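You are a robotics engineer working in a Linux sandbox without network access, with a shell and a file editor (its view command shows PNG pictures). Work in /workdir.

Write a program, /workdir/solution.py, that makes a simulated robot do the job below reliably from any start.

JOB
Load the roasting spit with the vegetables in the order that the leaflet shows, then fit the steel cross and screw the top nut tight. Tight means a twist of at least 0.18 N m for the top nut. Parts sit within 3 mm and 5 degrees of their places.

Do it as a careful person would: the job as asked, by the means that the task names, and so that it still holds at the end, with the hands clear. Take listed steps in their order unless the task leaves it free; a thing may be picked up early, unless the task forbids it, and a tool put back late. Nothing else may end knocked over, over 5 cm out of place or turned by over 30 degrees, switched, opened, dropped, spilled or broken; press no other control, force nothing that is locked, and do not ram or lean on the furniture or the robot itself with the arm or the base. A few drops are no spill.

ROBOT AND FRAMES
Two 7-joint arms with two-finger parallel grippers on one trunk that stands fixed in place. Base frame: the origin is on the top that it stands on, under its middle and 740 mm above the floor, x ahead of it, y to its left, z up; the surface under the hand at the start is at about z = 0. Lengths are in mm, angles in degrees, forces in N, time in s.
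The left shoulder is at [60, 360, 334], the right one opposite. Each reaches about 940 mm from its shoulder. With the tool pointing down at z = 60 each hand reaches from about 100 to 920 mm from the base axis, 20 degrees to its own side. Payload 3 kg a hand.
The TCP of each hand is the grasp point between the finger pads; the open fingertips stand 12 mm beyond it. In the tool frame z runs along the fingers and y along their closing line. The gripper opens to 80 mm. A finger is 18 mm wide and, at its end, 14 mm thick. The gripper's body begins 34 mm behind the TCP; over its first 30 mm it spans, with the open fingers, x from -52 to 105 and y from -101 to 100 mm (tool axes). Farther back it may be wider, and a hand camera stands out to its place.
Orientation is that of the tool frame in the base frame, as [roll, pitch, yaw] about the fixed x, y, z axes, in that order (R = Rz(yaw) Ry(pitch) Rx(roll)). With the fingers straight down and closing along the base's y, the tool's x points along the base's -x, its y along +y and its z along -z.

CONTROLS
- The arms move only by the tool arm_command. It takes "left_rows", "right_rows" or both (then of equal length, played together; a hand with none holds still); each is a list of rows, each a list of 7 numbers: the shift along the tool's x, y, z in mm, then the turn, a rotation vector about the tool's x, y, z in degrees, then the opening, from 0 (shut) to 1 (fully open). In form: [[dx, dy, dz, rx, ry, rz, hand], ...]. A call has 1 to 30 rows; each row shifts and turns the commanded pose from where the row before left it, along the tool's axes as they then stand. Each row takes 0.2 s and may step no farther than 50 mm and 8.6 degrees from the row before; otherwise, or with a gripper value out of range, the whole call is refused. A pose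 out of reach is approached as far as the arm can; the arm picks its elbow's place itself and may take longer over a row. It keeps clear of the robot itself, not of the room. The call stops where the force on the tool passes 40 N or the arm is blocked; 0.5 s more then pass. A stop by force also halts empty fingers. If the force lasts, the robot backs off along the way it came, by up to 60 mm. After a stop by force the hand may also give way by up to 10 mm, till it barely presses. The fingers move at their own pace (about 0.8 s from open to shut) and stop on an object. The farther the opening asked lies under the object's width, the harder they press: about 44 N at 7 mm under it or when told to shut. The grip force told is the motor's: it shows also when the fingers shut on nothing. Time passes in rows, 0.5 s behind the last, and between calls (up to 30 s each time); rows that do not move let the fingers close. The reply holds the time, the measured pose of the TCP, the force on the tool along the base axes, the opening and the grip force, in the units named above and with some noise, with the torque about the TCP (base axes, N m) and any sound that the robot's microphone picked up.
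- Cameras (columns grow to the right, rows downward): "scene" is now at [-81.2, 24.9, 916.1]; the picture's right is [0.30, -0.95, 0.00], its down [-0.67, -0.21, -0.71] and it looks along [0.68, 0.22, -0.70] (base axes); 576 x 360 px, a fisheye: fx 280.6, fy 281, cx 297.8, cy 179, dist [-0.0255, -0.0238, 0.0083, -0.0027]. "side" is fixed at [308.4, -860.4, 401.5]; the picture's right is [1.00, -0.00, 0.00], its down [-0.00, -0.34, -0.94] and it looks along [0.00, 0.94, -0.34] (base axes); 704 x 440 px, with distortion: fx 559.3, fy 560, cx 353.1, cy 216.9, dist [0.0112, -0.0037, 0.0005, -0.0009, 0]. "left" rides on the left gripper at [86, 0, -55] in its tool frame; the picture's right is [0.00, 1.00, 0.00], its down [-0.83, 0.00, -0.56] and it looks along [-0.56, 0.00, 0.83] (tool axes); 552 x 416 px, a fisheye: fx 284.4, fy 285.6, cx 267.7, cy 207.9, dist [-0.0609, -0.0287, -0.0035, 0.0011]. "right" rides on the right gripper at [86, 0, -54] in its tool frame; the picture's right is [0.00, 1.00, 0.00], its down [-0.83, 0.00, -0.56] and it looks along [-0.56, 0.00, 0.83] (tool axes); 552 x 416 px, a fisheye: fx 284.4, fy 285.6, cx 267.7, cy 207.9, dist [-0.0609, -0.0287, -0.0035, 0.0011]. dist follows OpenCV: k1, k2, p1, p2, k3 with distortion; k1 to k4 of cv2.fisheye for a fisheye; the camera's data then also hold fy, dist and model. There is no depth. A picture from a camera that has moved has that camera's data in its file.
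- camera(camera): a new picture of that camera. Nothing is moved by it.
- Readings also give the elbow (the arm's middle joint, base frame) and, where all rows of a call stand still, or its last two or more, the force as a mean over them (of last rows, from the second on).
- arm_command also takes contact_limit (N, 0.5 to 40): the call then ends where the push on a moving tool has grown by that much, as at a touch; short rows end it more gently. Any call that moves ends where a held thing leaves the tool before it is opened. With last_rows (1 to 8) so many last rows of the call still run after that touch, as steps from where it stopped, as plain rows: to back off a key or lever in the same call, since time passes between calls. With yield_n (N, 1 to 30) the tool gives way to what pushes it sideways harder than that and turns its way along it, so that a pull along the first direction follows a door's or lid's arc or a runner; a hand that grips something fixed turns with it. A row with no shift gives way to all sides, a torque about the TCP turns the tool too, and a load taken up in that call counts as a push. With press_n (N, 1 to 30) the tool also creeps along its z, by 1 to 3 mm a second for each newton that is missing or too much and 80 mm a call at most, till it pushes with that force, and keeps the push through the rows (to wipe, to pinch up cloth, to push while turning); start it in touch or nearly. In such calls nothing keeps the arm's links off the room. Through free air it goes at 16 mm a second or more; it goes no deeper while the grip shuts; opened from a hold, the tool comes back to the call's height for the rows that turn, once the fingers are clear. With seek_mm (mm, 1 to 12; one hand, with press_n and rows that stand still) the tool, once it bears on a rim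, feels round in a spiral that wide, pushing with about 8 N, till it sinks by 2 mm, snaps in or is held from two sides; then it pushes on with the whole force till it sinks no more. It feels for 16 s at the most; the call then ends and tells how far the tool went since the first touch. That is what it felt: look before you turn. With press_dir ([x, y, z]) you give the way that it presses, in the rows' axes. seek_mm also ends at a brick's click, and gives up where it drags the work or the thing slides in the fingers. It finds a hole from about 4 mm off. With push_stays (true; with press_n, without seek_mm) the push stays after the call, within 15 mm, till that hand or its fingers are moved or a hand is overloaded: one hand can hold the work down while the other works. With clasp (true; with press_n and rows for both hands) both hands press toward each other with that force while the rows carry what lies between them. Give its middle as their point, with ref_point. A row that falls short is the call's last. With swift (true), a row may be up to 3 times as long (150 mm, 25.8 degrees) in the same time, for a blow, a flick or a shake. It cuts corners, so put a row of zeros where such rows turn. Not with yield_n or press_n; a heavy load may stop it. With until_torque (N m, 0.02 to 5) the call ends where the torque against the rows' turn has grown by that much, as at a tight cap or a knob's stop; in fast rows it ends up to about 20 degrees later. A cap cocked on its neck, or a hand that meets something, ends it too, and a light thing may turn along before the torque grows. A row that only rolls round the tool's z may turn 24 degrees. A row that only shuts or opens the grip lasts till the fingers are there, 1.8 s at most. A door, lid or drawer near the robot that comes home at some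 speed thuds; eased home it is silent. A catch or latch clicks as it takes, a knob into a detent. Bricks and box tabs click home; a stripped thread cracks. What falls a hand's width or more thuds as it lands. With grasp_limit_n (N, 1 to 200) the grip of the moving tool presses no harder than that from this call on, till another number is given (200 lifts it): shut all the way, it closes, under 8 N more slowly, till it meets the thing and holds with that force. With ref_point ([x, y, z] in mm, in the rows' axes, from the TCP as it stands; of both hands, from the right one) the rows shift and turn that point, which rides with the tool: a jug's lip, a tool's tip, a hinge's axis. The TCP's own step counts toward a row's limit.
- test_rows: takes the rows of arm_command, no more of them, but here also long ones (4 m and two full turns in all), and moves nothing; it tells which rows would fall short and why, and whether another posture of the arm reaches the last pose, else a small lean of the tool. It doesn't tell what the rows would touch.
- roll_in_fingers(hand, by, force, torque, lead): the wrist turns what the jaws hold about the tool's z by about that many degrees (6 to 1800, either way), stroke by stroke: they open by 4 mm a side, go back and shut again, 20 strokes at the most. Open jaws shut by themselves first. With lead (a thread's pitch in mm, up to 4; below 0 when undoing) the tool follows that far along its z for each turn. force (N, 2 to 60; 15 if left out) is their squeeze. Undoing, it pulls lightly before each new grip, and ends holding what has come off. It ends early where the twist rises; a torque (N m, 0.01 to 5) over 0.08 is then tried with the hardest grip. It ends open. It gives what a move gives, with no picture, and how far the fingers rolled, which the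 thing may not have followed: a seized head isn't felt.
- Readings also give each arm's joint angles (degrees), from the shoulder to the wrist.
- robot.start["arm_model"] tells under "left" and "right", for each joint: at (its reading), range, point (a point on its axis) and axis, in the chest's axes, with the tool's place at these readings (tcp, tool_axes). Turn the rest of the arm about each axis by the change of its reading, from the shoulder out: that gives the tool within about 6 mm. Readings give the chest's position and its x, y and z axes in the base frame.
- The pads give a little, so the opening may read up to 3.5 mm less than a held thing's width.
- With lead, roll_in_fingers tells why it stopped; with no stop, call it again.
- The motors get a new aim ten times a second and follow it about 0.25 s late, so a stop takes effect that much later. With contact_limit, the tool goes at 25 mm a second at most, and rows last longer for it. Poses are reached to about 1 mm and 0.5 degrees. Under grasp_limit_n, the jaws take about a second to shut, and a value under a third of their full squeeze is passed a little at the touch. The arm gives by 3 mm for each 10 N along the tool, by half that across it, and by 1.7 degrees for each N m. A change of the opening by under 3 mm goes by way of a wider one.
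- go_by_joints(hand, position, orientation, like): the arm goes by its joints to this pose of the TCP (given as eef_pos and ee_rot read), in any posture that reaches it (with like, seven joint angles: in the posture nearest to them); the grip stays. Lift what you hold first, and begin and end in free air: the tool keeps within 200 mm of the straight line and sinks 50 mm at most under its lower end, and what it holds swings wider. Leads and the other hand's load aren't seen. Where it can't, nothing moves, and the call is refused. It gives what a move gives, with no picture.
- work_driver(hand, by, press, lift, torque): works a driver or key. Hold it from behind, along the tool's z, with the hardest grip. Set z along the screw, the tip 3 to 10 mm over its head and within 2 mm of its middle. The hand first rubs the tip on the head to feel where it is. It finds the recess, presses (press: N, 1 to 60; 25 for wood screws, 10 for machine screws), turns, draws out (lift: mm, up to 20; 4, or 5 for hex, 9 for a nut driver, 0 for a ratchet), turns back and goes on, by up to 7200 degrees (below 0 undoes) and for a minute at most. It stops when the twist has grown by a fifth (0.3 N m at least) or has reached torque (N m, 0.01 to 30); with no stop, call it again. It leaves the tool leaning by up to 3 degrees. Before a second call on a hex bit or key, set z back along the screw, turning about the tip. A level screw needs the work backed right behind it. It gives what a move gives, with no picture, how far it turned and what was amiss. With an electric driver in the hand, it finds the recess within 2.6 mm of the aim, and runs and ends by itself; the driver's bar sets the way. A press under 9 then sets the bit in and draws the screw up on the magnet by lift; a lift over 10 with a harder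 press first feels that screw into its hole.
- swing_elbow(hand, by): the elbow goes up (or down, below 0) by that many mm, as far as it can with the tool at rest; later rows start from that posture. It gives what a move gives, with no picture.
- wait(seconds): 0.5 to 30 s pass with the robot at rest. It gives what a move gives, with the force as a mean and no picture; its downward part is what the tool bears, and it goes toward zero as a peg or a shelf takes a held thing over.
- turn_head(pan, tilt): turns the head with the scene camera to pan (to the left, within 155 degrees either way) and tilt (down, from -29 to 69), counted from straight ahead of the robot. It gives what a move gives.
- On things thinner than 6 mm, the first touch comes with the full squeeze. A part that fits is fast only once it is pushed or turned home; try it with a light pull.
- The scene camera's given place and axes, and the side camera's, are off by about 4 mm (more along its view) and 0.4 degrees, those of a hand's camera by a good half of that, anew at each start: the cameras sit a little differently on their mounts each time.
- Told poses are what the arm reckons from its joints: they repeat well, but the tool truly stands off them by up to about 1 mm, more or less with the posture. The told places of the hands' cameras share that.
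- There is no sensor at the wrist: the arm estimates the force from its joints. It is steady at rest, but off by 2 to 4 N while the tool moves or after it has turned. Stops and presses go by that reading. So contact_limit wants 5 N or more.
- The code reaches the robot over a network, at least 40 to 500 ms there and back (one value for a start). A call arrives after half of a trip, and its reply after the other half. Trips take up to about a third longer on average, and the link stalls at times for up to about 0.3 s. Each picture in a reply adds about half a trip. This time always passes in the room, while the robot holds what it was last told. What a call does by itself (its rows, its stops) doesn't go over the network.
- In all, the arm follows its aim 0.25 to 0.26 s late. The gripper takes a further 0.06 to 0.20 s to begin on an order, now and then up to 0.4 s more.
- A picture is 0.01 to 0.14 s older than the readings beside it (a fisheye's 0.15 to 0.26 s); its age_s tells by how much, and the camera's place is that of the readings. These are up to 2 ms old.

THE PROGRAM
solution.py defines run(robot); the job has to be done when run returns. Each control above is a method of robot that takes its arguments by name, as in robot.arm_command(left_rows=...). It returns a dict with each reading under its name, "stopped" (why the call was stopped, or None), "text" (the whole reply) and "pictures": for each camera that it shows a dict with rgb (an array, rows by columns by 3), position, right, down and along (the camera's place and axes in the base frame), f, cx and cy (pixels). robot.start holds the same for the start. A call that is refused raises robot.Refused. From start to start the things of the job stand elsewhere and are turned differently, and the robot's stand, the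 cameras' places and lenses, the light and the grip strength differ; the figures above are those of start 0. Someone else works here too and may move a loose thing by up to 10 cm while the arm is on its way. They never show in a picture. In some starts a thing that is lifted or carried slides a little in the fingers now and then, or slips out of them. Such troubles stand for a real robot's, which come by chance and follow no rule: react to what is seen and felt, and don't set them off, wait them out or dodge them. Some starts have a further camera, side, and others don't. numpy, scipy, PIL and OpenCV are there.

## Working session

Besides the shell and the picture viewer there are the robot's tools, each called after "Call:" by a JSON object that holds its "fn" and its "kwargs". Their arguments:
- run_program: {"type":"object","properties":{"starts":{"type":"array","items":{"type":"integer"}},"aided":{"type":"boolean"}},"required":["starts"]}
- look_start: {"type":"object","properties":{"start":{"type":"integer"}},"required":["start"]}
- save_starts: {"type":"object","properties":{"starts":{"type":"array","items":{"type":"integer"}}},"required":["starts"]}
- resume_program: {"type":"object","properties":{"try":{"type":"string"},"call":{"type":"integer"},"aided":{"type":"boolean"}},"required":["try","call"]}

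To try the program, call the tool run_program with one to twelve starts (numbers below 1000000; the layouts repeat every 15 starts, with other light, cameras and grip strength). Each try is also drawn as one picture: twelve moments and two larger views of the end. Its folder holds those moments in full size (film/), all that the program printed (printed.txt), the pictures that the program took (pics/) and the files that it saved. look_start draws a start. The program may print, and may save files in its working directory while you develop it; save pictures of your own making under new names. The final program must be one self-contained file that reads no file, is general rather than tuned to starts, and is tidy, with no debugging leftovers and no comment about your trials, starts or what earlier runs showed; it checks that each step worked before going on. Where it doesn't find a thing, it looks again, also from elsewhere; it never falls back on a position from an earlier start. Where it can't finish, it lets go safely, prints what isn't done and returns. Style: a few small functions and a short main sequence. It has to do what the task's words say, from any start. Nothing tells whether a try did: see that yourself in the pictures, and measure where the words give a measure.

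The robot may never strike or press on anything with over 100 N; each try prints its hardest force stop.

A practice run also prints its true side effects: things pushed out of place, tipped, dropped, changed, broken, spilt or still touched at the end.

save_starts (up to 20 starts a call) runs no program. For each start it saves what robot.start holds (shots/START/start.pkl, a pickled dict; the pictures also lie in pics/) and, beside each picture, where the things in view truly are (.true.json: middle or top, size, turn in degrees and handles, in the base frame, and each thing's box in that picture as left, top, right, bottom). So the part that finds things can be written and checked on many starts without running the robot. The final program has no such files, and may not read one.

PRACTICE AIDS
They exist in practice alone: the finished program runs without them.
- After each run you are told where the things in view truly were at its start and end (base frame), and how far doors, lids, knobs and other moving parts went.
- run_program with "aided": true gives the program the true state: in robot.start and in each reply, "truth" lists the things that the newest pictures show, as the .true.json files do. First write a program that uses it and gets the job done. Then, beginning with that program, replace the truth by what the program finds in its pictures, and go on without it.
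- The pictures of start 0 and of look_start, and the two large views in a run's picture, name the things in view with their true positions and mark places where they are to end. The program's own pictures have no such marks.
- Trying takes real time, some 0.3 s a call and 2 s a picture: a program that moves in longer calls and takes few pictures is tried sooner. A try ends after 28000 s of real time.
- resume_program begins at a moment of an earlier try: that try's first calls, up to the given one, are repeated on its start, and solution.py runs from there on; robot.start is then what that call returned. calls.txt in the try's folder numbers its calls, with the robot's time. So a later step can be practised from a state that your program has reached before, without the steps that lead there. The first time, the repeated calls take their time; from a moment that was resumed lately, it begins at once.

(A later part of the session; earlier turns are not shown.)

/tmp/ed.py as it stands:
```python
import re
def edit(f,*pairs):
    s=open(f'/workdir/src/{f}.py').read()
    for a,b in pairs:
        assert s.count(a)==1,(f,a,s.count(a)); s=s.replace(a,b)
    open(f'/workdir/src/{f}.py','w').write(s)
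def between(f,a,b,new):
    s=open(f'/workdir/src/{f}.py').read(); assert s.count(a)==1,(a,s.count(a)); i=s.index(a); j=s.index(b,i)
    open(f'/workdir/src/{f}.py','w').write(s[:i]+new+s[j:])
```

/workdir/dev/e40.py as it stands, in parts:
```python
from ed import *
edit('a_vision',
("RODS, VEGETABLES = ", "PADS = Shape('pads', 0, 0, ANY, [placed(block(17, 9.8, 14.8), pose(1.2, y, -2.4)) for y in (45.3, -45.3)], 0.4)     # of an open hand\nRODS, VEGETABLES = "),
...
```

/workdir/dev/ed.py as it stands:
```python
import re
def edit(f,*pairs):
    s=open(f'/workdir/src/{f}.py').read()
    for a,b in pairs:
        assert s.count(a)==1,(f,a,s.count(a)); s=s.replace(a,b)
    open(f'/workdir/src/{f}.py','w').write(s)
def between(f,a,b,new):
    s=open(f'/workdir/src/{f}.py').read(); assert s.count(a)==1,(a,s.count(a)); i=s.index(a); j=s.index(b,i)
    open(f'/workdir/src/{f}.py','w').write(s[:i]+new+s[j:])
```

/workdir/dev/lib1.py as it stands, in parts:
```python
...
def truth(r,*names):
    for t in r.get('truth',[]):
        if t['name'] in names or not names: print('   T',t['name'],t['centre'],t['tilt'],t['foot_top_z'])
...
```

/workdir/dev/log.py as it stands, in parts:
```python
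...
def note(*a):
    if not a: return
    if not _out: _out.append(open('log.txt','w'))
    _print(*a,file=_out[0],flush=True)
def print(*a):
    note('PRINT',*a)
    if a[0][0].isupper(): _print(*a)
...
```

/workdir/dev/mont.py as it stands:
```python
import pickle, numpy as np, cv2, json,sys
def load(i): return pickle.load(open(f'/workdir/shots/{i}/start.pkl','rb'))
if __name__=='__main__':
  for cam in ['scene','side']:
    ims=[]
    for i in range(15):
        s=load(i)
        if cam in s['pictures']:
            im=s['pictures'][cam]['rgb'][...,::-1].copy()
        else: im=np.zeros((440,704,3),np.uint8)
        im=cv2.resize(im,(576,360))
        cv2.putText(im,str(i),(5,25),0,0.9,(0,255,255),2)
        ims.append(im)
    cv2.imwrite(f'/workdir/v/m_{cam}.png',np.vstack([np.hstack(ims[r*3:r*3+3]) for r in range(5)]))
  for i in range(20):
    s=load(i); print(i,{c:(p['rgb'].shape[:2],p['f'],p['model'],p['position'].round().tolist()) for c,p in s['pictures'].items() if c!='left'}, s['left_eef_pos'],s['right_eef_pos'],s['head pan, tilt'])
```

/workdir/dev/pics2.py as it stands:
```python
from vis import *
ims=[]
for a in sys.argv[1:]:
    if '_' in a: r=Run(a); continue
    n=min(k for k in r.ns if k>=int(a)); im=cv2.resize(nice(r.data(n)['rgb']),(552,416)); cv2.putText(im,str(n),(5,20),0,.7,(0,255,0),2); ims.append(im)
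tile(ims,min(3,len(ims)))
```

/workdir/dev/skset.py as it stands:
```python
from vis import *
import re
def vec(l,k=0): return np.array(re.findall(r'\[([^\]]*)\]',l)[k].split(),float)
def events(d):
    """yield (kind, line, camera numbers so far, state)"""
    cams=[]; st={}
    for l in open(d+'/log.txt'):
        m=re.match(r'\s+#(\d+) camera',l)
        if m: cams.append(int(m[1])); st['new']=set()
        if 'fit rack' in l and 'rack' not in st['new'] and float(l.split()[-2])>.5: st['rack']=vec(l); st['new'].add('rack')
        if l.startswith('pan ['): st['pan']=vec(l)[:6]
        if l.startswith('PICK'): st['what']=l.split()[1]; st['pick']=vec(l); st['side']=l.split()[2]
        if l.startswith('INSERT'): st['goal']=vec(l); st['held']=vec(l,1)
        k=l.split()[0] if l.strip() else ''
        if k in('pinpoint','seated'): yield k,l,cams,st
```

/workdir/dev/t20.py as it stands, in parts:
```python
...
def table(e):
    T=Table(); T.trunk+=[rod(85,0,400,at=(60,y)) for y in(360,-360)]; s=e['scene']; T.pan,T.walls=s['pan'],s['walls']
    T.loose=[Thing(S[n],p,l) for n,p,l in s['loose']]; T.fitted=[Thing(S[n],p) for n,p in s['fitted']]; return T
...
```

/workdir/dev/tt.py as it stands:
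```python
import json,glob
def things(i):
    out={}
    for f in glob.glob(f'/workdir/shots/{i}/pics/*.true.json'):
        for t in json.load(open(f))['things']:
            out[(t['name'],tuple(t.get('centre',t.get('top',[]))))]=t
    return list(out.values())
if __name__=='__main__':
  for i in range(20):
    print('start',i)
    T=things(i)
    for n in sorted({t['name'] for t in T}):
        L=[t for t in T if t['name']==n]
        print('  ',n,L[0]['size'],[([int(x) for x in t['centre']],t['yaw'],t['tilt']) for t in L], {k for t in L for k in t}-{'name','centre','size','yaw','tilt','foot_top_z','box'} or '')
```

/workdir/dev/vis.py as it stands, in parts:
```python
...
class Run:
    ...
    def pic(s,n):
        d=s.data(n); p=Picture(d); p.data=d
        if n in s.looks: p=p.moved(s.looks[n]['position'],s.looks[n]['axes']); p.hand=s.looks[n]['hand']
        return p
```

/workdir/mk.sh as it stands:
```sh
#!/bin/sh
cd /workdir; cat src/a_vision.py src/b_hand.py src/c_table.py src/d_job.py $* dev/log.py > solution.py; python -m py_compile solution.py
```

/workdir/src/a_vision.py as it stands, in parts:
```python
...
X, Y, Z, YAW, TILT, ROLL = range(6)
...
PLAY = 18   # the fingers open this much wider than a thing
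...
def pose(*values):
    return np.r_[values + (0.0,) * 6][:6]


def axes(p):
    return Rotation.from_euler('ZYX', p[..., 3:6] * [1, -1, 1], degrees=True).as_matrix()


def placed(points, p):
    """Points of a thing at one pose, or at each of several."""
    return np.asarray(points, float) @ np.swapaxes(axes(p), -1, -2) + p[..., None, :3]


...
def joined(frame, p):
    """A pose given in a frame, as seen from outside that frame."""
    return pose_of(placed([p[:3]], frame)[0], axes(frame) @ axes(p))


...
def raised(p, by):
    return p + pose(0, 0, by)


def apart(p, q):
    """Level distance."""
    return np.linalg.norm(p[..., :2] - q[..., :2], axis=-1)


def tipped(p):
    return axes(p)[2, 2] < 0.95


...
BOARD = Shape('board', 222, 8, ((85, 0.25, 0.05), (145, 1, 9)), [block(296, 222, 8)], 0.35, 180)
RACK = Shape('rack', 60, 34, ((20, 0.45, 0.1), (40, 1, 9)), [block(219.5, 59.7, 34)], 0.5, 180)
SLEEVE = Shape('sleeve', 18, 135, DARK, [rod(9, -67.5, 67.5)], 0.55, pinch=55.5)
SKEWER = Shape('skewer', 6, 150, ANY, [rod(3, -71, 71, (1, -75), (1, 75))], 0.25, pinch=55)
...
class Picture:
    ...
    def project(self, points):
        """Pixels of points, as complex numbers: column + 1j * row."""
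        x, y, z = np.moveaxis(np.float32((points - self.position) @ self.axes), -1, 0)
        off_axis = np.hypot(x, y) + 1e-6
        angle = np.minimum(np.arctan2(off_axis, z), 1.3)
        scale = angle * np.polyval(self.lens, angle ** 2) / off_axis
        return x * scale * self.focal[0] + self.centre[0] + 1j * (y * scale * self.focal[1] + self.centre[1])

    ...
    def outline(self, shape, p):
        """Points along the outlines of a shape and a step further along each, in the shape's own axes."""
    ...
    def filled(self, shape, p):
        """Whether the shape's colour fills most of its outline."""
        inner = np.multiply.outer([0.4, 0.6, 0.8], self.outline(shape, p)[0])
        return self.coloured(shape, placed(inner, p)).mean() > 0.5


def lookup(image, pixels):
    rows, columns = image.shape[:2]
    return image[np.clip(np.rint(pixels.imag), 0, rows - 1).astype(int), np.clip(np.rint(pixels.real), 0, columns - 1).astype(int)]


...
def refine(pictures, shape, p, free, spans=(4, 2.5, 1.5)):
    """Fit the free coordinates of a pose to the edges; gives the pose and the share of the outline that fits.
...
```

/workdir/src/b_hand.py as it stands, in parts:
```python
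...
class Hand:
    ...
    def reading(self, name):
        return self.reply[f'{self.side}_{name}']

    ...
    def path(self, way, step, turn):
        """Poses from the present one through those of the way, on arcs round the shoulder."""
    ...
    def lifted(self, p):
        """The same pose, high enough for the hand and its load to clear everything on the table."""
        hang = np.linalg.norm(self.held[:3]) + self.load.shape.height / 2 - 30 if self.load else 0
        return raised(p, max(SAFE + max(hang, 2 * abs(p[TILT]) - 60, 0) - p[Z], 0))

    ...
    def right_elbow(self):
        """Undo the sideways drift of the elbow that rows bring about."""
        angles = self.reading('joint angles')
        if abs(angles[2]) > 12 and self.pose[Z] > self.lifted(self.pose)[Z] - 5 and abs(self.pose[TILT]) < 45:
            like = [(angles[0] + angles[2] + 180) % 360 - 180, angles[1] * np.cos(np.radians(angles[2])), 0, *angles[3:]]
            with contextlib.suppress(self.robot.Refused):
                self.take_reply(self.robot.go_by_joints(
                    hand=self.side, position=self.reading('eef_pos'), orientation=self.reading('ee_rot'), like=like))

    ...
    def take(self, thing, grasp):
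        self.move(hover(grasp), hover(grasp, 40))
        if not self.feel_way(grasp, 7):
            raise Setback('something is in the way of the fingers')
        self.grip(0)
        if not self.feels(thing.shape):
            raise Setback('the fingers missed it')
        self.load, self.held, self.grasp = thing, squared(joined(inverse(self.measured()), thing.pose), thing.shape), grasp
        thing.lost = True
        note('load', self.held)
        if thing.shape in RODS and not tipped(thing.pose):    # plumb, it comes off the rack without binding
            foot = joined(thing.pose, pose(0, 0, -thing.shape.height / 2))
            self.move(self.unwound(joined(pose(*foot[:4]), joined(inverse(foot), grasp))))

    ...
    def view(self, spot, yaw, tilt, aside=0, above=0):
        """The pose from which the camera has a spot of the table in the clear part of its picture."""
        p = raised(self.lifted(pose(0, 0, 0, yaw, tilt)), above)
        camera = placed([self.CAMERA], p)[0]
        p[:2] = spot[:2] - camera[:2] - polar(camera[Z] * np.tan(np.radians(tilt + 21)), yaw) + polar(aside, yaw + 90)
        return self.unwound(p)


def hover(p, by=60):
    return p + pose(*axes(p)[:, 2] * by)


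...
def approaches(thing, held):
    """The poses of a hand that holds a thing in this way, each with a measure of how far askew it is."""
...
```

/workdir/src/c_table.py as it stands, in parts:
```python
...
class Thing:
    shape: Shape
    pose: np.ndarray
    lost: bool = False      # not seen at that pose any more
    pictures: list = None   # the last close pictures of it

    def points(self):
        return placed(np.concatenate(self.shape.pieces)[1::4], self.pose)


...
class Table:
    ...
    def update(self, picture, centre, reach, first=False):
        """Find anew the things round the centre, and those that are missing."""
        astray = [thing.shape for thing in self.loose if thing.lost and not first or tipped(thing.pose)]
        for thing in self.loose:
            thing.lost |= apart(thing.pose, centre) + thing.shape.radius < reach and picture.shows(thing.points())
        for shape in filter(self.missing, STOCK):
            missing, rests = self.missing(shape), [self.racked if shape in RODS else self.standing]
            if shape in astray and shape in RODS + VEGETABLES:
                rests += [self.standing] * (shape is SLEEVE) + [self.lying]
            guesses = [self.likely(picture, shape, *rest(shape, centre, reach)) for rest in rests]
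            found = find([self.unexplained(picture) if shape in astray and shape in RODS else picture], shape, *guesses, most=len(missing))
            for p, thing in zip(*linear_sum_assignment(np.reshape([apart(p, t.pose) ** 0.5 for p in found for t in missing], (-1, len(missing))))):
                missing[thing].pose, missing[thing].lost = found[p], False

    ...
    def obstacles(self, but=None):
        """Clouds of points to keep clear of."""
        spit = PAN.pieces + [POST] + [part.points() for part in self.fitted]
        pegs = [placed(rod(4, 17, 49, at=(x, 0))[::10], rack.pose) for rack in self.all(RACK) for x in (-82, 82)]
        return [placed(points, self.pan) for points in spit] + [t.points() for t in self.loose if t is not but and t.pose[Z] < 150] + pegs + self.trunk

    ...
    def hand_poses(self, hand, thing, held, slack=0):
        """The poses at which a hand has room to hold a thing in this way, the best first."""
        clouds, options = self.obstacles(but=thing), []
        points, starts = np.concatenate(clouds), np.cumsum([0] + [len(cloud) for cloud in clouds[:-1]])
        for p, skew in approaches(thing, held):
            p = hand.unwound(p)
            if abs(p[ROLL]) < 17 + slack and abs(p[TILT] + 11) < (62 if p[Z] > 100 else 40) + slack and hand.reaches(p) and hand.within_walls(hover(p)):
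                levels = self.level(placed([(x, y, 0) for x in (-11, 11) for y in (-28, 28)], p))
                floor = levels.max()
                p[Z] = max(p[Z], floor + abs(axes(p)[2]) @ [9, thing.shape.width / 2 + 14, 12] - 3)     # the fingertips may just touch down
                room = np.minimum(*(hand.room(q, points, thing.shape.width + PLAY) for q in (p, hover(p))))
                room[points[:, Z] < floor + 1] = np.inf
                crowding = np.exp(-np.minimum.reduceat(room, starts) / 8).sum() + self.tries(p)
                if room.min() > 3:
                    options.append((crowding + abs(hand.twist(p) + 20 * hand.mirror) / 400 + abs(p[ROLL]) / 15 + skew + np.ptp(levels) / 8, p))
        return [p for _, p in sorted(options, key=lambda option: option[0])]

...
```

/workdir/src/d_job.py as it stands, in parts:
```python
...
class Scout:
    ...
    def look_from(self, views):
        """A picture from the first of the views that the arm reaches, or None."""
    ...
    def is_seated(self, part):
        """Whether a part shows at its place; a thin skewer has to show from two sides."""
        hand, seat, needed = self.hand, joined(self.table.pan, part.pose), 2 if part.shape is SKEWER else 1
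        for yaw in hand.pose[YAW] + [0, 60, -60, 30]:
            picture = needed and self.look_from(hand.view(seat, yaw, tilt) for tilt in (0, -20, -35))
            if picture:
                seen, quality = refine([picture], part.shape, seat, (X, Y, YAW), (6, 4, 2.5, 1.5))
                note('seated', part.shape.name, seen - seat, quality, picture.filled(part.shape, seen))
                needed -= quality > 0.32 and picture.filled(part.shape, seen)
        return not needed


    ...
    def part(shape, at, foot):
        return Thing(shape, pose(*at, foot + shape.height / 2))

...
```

```bash
cd /workdir/dev && python pics2.py 023_start3 69 74 023_start8 72 023_start2 330 023_start11 400 023_start5 519; grep -E '#(5(09|1[3-9]|2[0-9]|30)|608) ' ../runs/023_start5/log.txt | sed -E 's/F \[.* q \[/q [/' | cut -c1-330; python - <<'EOF'
from vis import *
r=Run('023_start3')
for n in (56,69,74,78):
    p=r.pic(n); q=pose(400,-273,17,-81); f,ql=refine([p],RACK,q,(X,Y,YAW),(8,4,2.5,1.5))
    inner=np.multiply.outer([0.4,0.6,0.8],p.outline(RACK,f)[0]); h=lookup(p.hsv,p.project(placed(inner,f))).reshape(-1,3)
    print(n,f,ql,p.filled(RACK,f),np.percentile(h,[25,50,75],axis=0).T.ravel())
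EOF
```

```text
   #509 1005s/1711 arm_ r  [395.7, -186.3, 393.8] [179.9, 7.0, -147.0] q [26, -37, 0, 146, 1, 64, -7]
   #513 1011s/1717 arm_ l  [451.9, 192.5, 560.7] [174.4, 21.0, 147.1] q [18, -36, 4, 126, 1, 68, -10]
   #514 1014s/1718 arm_ l  [338.2, 67.0, 393.0] [168.9, 22.2, 114.3] q [35, -42, 12, 155, 8, 42, -22]
   #515 1014s/1719 go_b l {'hand': 'left', 'position': [338.2, 67.0, 393.0], 'orientation': [168.9, 22.2, 114.3], 'like': [46.900000000000006, np.float64(-41.06689594386146), 0, 155.1, 7.6, 41.8, -22.4]} [338.4, 67.2, 393.0] [169.0, 22.2, 114.4] q [41, -41, 6, 155, 1, 42, -18]
   #516 1017s/1721 arm_ l  [192.4, 0.1, 224.3] [163.5, 23.6, 81.7] q [57, -25, 21, 174, 21, 2, -37]
   #517 1018s/1722 go_b l {'hand': 'left', 'position': [192.4, 0.1, 224.3], 'orientation': [163.5, 23.6, 81.7], 'like': [78.5, np.float64(-23.36950097814946), 0, 173.7, 21.2, 2.5, -37.0]} [192.5, -0.0, 224.5] [163.5, 23.6, 81.7] q [57, -25, 21, 174, 21, 3, -37]
   #518 1021s/1725 arm_ l  [193.5, -0.3, 67.3] [163.6, 23.7, 81.7] q [-19, -44, 114, 155, 134, 26, -118]
   #519 camera {'camera': 'left'}
   #520 1034s/1774 arm_ l  [197.0, -7.9, 49.5] [163.5, 25.2, 82.9] q [-28, -42, 120, 151, 142, 24, -128]
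   #521 1038s/1777 arm_ l {'contact_limit': 9} [204.3, -22.7, 21.3] [163.5, 25.2, 83.0] q [-48, -37, 133, 144, 152, 20, -147] stopped in row 13 (left hand): the force on the tool changed by as much as was asked; the commanded pose now lies on the row's line, as far along as the tool got
   #522 1039s/1778 arm_ l {'contact_limit': 9} [204.5, -22.5, 21.3] [163.5, 25.2, 82.9] q [-49, -37, 134, 144, 153, 20, -148] stopped in row 3 (left hand): the force on the tool changed by as much as was asked; the commanded pose now lies on the row's line, as far along as the tool got
   #523 1042s/1780 arm_ l  [203.8, -23.1, 224.4] [163.0, 25.0, 82.6] q [46, -6, 30, 140, 165, -16, -184]
   #524 1044s/1782 go_b l {'hand': 'left', 'position': [203.8, -23.1, 224.4], 'orientation': [163.0, 25.0, 82.6], 'like': [75.69999999999999, np.float64(-5.47781805588288), 0, 140.5, 164.7, -16.4, -183.7]} [203.7, -22.9, 224.6] [163.0, 25.1, 82.6] q [62, -6, 16, 142, 156, -17, -173]
   #525 test_rows left left hand would fall short: row 2, 3, 4 (row 2: joint 5 at its end (1 is at the shoulder); short by 56.0 mm and 13.0 degrees; another posture of the arm reaches the last pose)
   #526 test_rows left left hand would fall short: row 2, 3, 4 (row 2: joint 5, 6 at its end (1 is at the shoulder); short by 39.0 mm and 15.0 degrees; another posture of the arm reaches the last pose)
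   #527 test_rows left left hand would fall short: row 2, 3, 4, 5, 6 (row 2: joint 6 at its end (1 is at the shoulder); short by 19.0 mm and 15.0 degrees; another posture of the arm reaches the last pose)
   #528 test_rows left left hand would fall short: row 2, 3, 4 (row 2: joint 6, 7 at its end (1 is at the shoulder); short by 7.0 mm and 5.0 degrees; another posture of the arm reaches the last pose)
   #529 test_rows left left hand would fall short: row 2, 3, 4 (row 2: joint 5 at its end (1 is at the shoulder); short by 54.0 mm and 12.0 degrees; another posture of the arm reaches the last pose)
   #530 test_rows left left hand would fall short: row 2, 3, 4 (row 2: joint 5, 6 at its end (1 is at the shoulder); short by 40.0 mm and 15.0 degrees; another posture of the arm reaches the last pose)
   #608 1068s/1835 arm_ l  [286.9, 11.7, 314.0] [165.9, 24.5, 100.0] q [73, -11, -9, 131, 164, -33, -182] left hand out of reach, approached as far as the arm can: row 4 (row 4: joint 5, 6 at its end (1 is at the shoulder); short by 31.0 mm and 4.0 degrees)
56 [ 400.62 -274.62   17.    -81.16    0.      0.  ] 0.81461942350079 True [14.9  28.73 30.15  0.12  0.53  0.61  0.17  0.45  0.6 ]
69 [ 401.07 -274.58   17.    -81.12    0.      0.  ] 0.878097809906321 True [27.25 28.39 29.88  0.44  0.46  0.48  0.56  0.66  0.71]
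74 [ 400.37 -274.67   17.    -81.23    0.      0.  ] 0.7502098567246016 True [28.23 29.37 30.16  0.44  0.56  0.6   0.46  0.57  0.64]
78 [ 400.41 -274.38   17.    -81.15    0.      0.  ] 0.8722895187546726 True [27.87 28.99 29.78  0.47  0.52  0.55  0.48  0.58  0.67]
```

View /workdir/v/a.png

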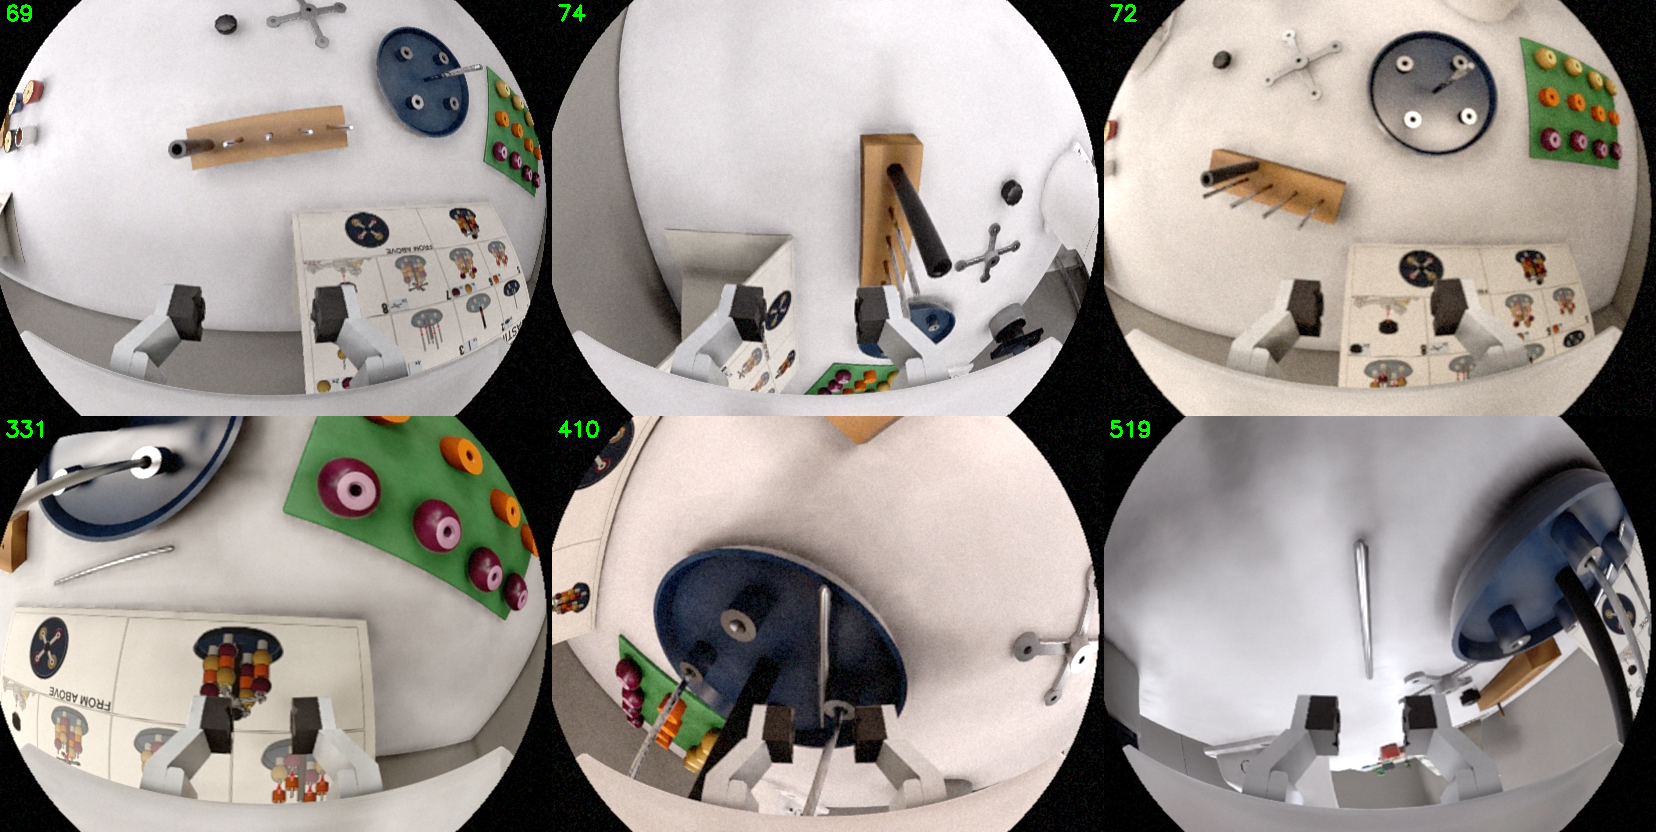

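```bash
cd /workdir/dev && python sm.py 023_start8 | sed -n '8,31p' | cut -c1-200 | grep -v 't0 !!sleeve: things'; python - <<'EOF'
from vis import *
r=Run('023_start8')
for n in (72,76): print(n,[t for t in r.truth[n] if 'sleeve' in t['name']])
EOF
grep -n -E 'fit sleeve|PICK|pinpoint|inspected|R sleeve' ../runs/023_start8/log.txt | sed -n '14,50p' | cut -c1-120; python pics2.py 023_start8 76 80 84
```

```text
sleeve l (385,6) y-195 t20 !!sleeve: things are not where they were seen before
sleeve l (383,8) y-60 t20 !!sleeve: things are not where they were seen before
sleeve l (386,6) y-180 t20 >y-189 t20 pan(0.1 -0.8 q0.67)
sleeve r (268,291) y90 t-12 !!sleeve: things are not where they were seen before
sleeve r (294,290) y15 t-12 !!sleeve: things are not where they were seen before
sleeve r (258,259) y240 t-12 !!sleeve: things are not where they were seen before
sleeve r (267,293) y90 t-12 !!sleeve: things are not where they were seen before
sleeve r (264,292) y165 t-12 !!sleeve: things are not where they were seen before !!FAILED the sleeve could not be fitted
skewer r (405,-10) y13 t-2 >y82 t-0 pan(0.3 -0.2 q0.81) seat(2.2 -0.3 q0.46) seat(1.2 -0.8 q0.54)
72 [{'name': 'post sleeve', 'centre': [383.0, 5.0, 101.0], 'size': [18.0, 18.0, 135.0], 'yaw': -101.0, 'tilt': 0, 'foot_top_z': [34.0, 169.0]}]
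76 [{'name': 'post sleeve', 'centre': [383.0, 5.0, 101.0], 'size': [18.0, 18.0, 135.0], 'yaw': -101.0, 'tilt': 0, 'foot_top_z': [34.0, 169.0]}]
169:      fit sleeve 1 [384.6   5.7 101.5  -0.1   0.    0. ] 0.5 True
170:R sleeve 1 [428.9 -35.4   9.   45.    0.   90. ] 0.22
171:R sleeve 1 [386.5   7.   43.   45.    0.   90. ] 0.21
195:      fit sleeve 1 [384.8   4.2 101.5  -0.2   0.    0. ] 0.89 True
196:      fit sleeve 1 [370.9  -9.7  67.5   0.1   0.    0. ] 0.31 True
197:R sleeve 1 [391.9  15.4  43.  -35.    0.   90. ] 0.26
198:R sleeve 1 [ 563.9 -173.3    9.    40.     0.    90. ] 0.22
199:R sleeve 1 [355.7 -32.5   9.  -40.    0.   90. ] 0.22
200:R sleeve 1 [354.6 202.7   9.  -35.    0.   90. ] 0.16
209:PICK sleeve right [384.8   4.2 101.5  -0.2   0.    0. ] [384.8   4.2 162.  164.8   0.    0. ] [  0.    0.  -60.5   0
237:      fit sleeve 1 [383.8   6.2 101.5   0.    0.    0. ] 0.6 True
238:R sleeve 1 [228.   69.1   9.  -67.5   0.   90. ] 0.3
239:R sleeve 1 [348.8 226.2  21.  -90.    0.   90. ] 0.24
240:R sleeve 1 [420.5 257.2   9.  -17.5   0.   90. ] 0.2
241:R sleeve 1 [408.7   8.7  43.  -70.    0.   90. ] 0.16
259:PICK sleeve right [383.8   6.2 101.5   0.    0.    0. ] [383.8   6.2 162.  120.    0.    0. ] [  0.    0.  -60.5   0
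275:      fit sleeve 1 [384.9   9.7 101.5   0.    0.    0. ] 0.5 True
276:      fit sleeve 1 [400.4 -13.9 101.5  -0.1   0.    0. ] 0.32 True
277:R sleeve 1 [227.   71.1   9.   22.5   0.   90. ] 0.28
278:R sleeve 1 [621.5  92.6   9.  -75.    0.   90. ] 0.24
279:R sleeve 1 [385.5   7.2  43.   32.5   0.   90. ] 0.17
297:      fit sleeve 1 [384.2   5.9 101.5   0.1   0.    0. ] 0.48 True
298:      fit sleeve 1 [364.6 211.3  67.5   0.    0.    0. ] 0.36 False
299:R sleeve 1 [429.4 -32.9   9.   47.5   0.   90. ] 0.2
300:R sleeve 1 [385.2   7.6  43.   45.    0.   90. ] 0.18
319:      fit sleeve 1 [316.9 534.3  75.5   0.1   0.    0. ] 0.49 True
320:      fit sleeve 1 [321.  590.   75.5  -0.    0.    0. ] 0.32 True
321:R sleeve 1 [265.3 369.9   9.  -75.    0.   90. ] 0.24
322:R sleeve 1 [317.3 367.    9.   85.    0.   90. ] 0.23
323:R sleeve 1 [183.6 687.2  17.  -10.    0.   90. ] 0.21
324:R sleeve 1 [299.5 687.   17.   35.    0.   90. ] 0.2
353:      fit sleeve 1 [383.4   6.6 101.5   0.2   0.    0. ] 0.9 True
354:      fit sleeve 1 [372.8  -1.8  67.5   0.1   0.    0. ] 0.34 True
355:R sleeve 1 [355.4 275.   21.  -12.5   0.   90. ] 0.42
356:R sleeve 1 [386.5   9.6  43.  -45.    0.   90. ] 0.25
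357:R sleeve 1 [346.4 -27.3   9.  -50.    0.   90. ] 0.24
358:R sleeve 1 [411.  255.6   9.  -30.    0.   90. ] 0.23
```

View /workdir/v/a.png

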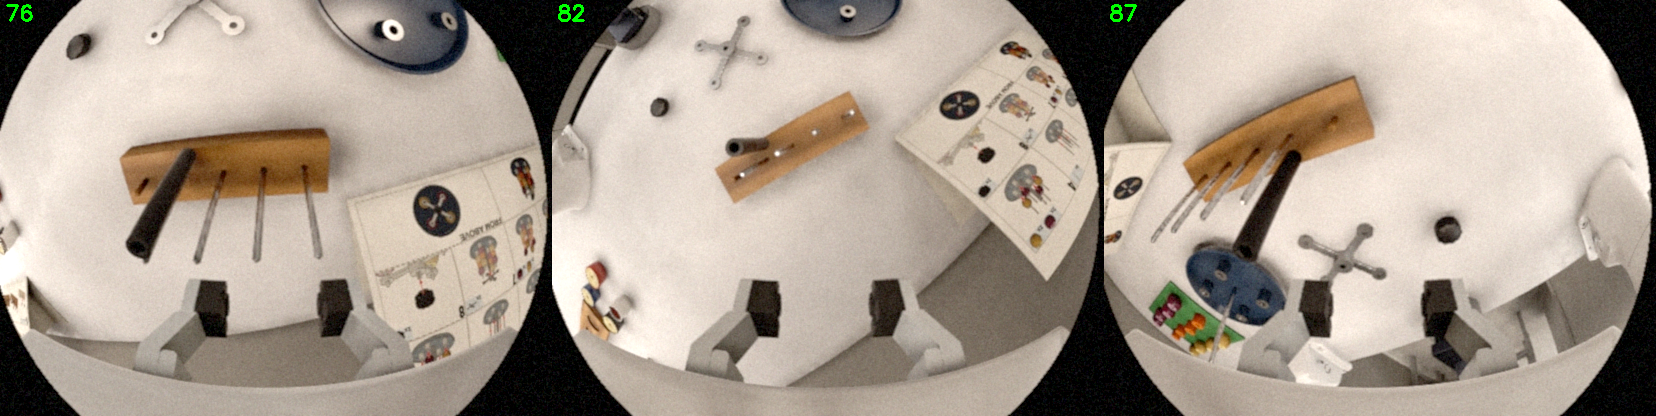

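```bash
cd /workdir/dev && cat > e41.py <<'EOF'
from ed import *
edit('a_vision',("((20, 0.45, 0.1), (40, 1, 9))","((20, 0.35, 0.1), (40, 1, 9))"))
edit('b_hand',
("        thing.lost = True\n        note('load'","        thing.lost = thing.taken = True\n        note('load'"),
('''        """Undo the sideways drift of the elbow that rows bring about."""
        angles = self.reading('joint angles')
        if abs(angles[2]) > 12 and self.pose[Z] > self.lifted(self.pose)[Z] - 5 and abs(self.pose[TILT]) < 45:
            like = [(angles[0] + angles[2] + 180) % 360 - 180, angles[1] * np.cos(np.radians(angles[2])), 0, *angles[3:]]
''','''        """Undo the sideways drift of the elbow that rows bring about, and a flip of the wrist."""
        base, shoulder, drift, elbow, forearm, wrist, flange = self.reading('joint angles')
        flip = 180 * round(forearm / 240)
        if (abs(drift) > 12 or flip) and self.pose[Z] > self.lifted(self.pose)[Z] - 5 and abs(self.pose[TILT]) < 45:
            like = [(base + drift + 180) % 360 - 180, shoulder * np.cos(np.radians(drift)), 0, elbow,
                    forearm - flip, -wrist if flip else wrist, flange + flip]
'''))
edit('c_table',
("    pictures: list = None ","    taken: bool = False     # it has been in the fingers\n    pictures: list = None "),
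("if thing.lost and not first or tipped(thing.pose)]","if thing.lost and not first or thing.taken or tipped(thing.pose)]"),
('''                floor = levels.max()
                p[Z] = max(p[Z], floor + abs(axes(p)[2]) @ [9, thing.shape.width / 2 + 14, 12] - 3)     # the fingertips may just touch down
                room = np.minimum(*(hand.room(q, points, thing.shape.width + PLAY) for q in (p, hover(p))))
                room[points[:, Z] < floor + 1] = np.inf
''','''                lift = max(levels.max() + abs(axes(p)[2]) @ [9, opening / 2 + 14, 12] - 1 - p[Z], 0)      # the fingertips may just touch down
                p = raised(p, lift)
                room = np.minimum(*(hand.room(q, points, opening) for q in (p, hover(p))))
                room[points[:, Z] < levels.max() + 1] = np.inf
'''),
("                if room.min() > 3:","                if room.min() > 3 - slack / 2 and lift < 10 + slack / 2:"),
("        clouds, options = self.obstacles(but=thing), []","        clouds, opening, options = self.obstacles(but=thing), thing.shape.width + PLAY, []"))
between('d_job',"        hand, seat, needed = self.hand","        return not needed",'''        seat, needed = joined(self.table.pan, part.pose), 2 if part.shape is SKEWER else 1
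        hands = map(self.use, sorted(self.hands, key=lambda hand: hand is not self.hand))
        pictures = (self.look_from(hand.view(seat, yaw, tilt) for tilt in (0, -20, -35)) for hand in hands for yaw in hand.pose[YAW] + [0, 60, -60, 30])
        for picture in itertools.islice(filter(None, pictures), 2 + needed):
            seen, quality = refine([picture], part.shape, seat, (X, Y, YAW), (6, 4, 2.5, 1.5))
            note('seated', part.shape.name, seen - seat, quality, picture.filled(part.shape, seen))
            needed -= quality > 0.32 and picture.filled(part.shape, seen)
            if not needed:
                break
''')
EOF
python e41.py; python - <<'EOF'
from skset import *
import collections
# lift needed at the picks made so far, against their outcome
res=collections.defaultdict(list)
for d in sorted(glob.glob('/workdir/runs/0[12]*')):
    if not os.path.exists(d+'/log.txt') or d<'/workdir/runs/015': continue
    cur=None
    for l in open(d+'/log.txt'):
        if l.startswith('PICK'):
            t,g,h=vec(l),vec(l,1),vec(l,2); sh=globals()[l.split()[1].upper()]; cur=None
            if tipped(t):
                nominal=min((p for p,_ in approaches(Thing(sh,t),h)),key=lambda p:np.linalg.norm(axes(p)-axes(g))+apart(p,g)/50)
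                floor=round(g[Z]-(abs(axes(g)[2])@[9,sh.width/2+14,12]-3)) if g[Z]>nominal[Z]+.3 else None
                lift=0 if floor is None else floor+abs(axes(g)[2])@[9,sh.width/2+23,12]-1-nominal[Z]
                cur=(sh.name,round(lift))
        if cur and l.startswith('load'): res[cur[0],'ok'].append(cur[1]); cur=None
        if cur and 'missed' in l: res[cur[0],'miss'].append(cur[1]); cur=None
for k in sorted(res): print(k,sorted(res[k]))
EOF
```

```text
('onion', 'ok') [0, 0]
('potato', 'ok') [0, 0, 0]
('skewer', 'miss') [0, 0, 0, 0, 3, 3, 3, 3, 4, 4, 5, 5, 5, 5, 6, 6, 6, 7, 7, 7, 8, 8, 8, 8, 8, 9, 9, 9, 9, 9, 9, 10, 10, 11, 11, 11, 11, 11, 11, 11, 11, 11, 11, 12, 12, 12, 12, 12, 13, 13, 13, 13, 13, 13, 13, 13, 13, 14, 14, 14, 14, 15, 15, 15, 15, 15, 16, 21, 24, 27, 37, 37, 38, 38, 40, 40, 45, 45, 45]
('skewer', 'ok') [0, 0, 0, 0, 0, 0, 0, 0, 2, 2, 3, 4, 4, 4, 5, 5, 5, 6, 7, 7, 7, 7, 8, 8, 8, 9, 9]
('sleeve', 'miss') [19]
('sleeve', 'ok') [0, 0, 0, 7]
```

```bash
cd /workdir/dev && python - <<'EOF'
from ed import *
edit('c_table',("and lift < 10 + slack / 2:","and lift + abs(p[ROLL]) / 3 < 10 + slack / 2:"))
EOF
cd ..; ./mk.sh; export OMP_NUM_THREADS=1; (SLIP=2,8,12 timeout 550 python dev/fake.py 3 2>&1 | tail -8) & (SLIP=1,9,15 SEED=2 timeout 550 python dev/fake.py 7 2>&1 | tail -8); wait; grep -h PRINT /tmp/fk/log[37].txt
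```

```text
   drop sleeve [324.3 -61.9   9.  -14.3   0.   90. ]
   drop potato [254.1 149.   28.  293.1   0.   90. ]
   drop carrot [274.9 636.6  23.8 216.    0.   90. ]
Done: the spit is loaded and its nut is tight.
layout 7 clock 907 lifts 26 cpu 182
   drop skewer [ 276.2 -171.     3.     8.2    0.    90. ]
   drop onion [422.9 436.8  28.   14.8   0.   52. ]
   drop potato [260.7 275.9  28.  328.6   0.   90. ]
Done: the spit is loaded and its nut is tight.
layout 3 clock 921 lifts 25 cpu 211
PRINT skewer: it slipped out of the fingers
PRINT onion: it slipped out of the fingers
PRINT potato: it slipped out of the fingers
PRINT Done: the spit is loaded and its nut is tight.
PRINT sleeve: it slipped out of the fingers
PRINT potato: it slipped out of the fingers
PRINT carrot: it slipped out of the fingers
PRINT Done: the spit is loaded and its nut is tight.
```

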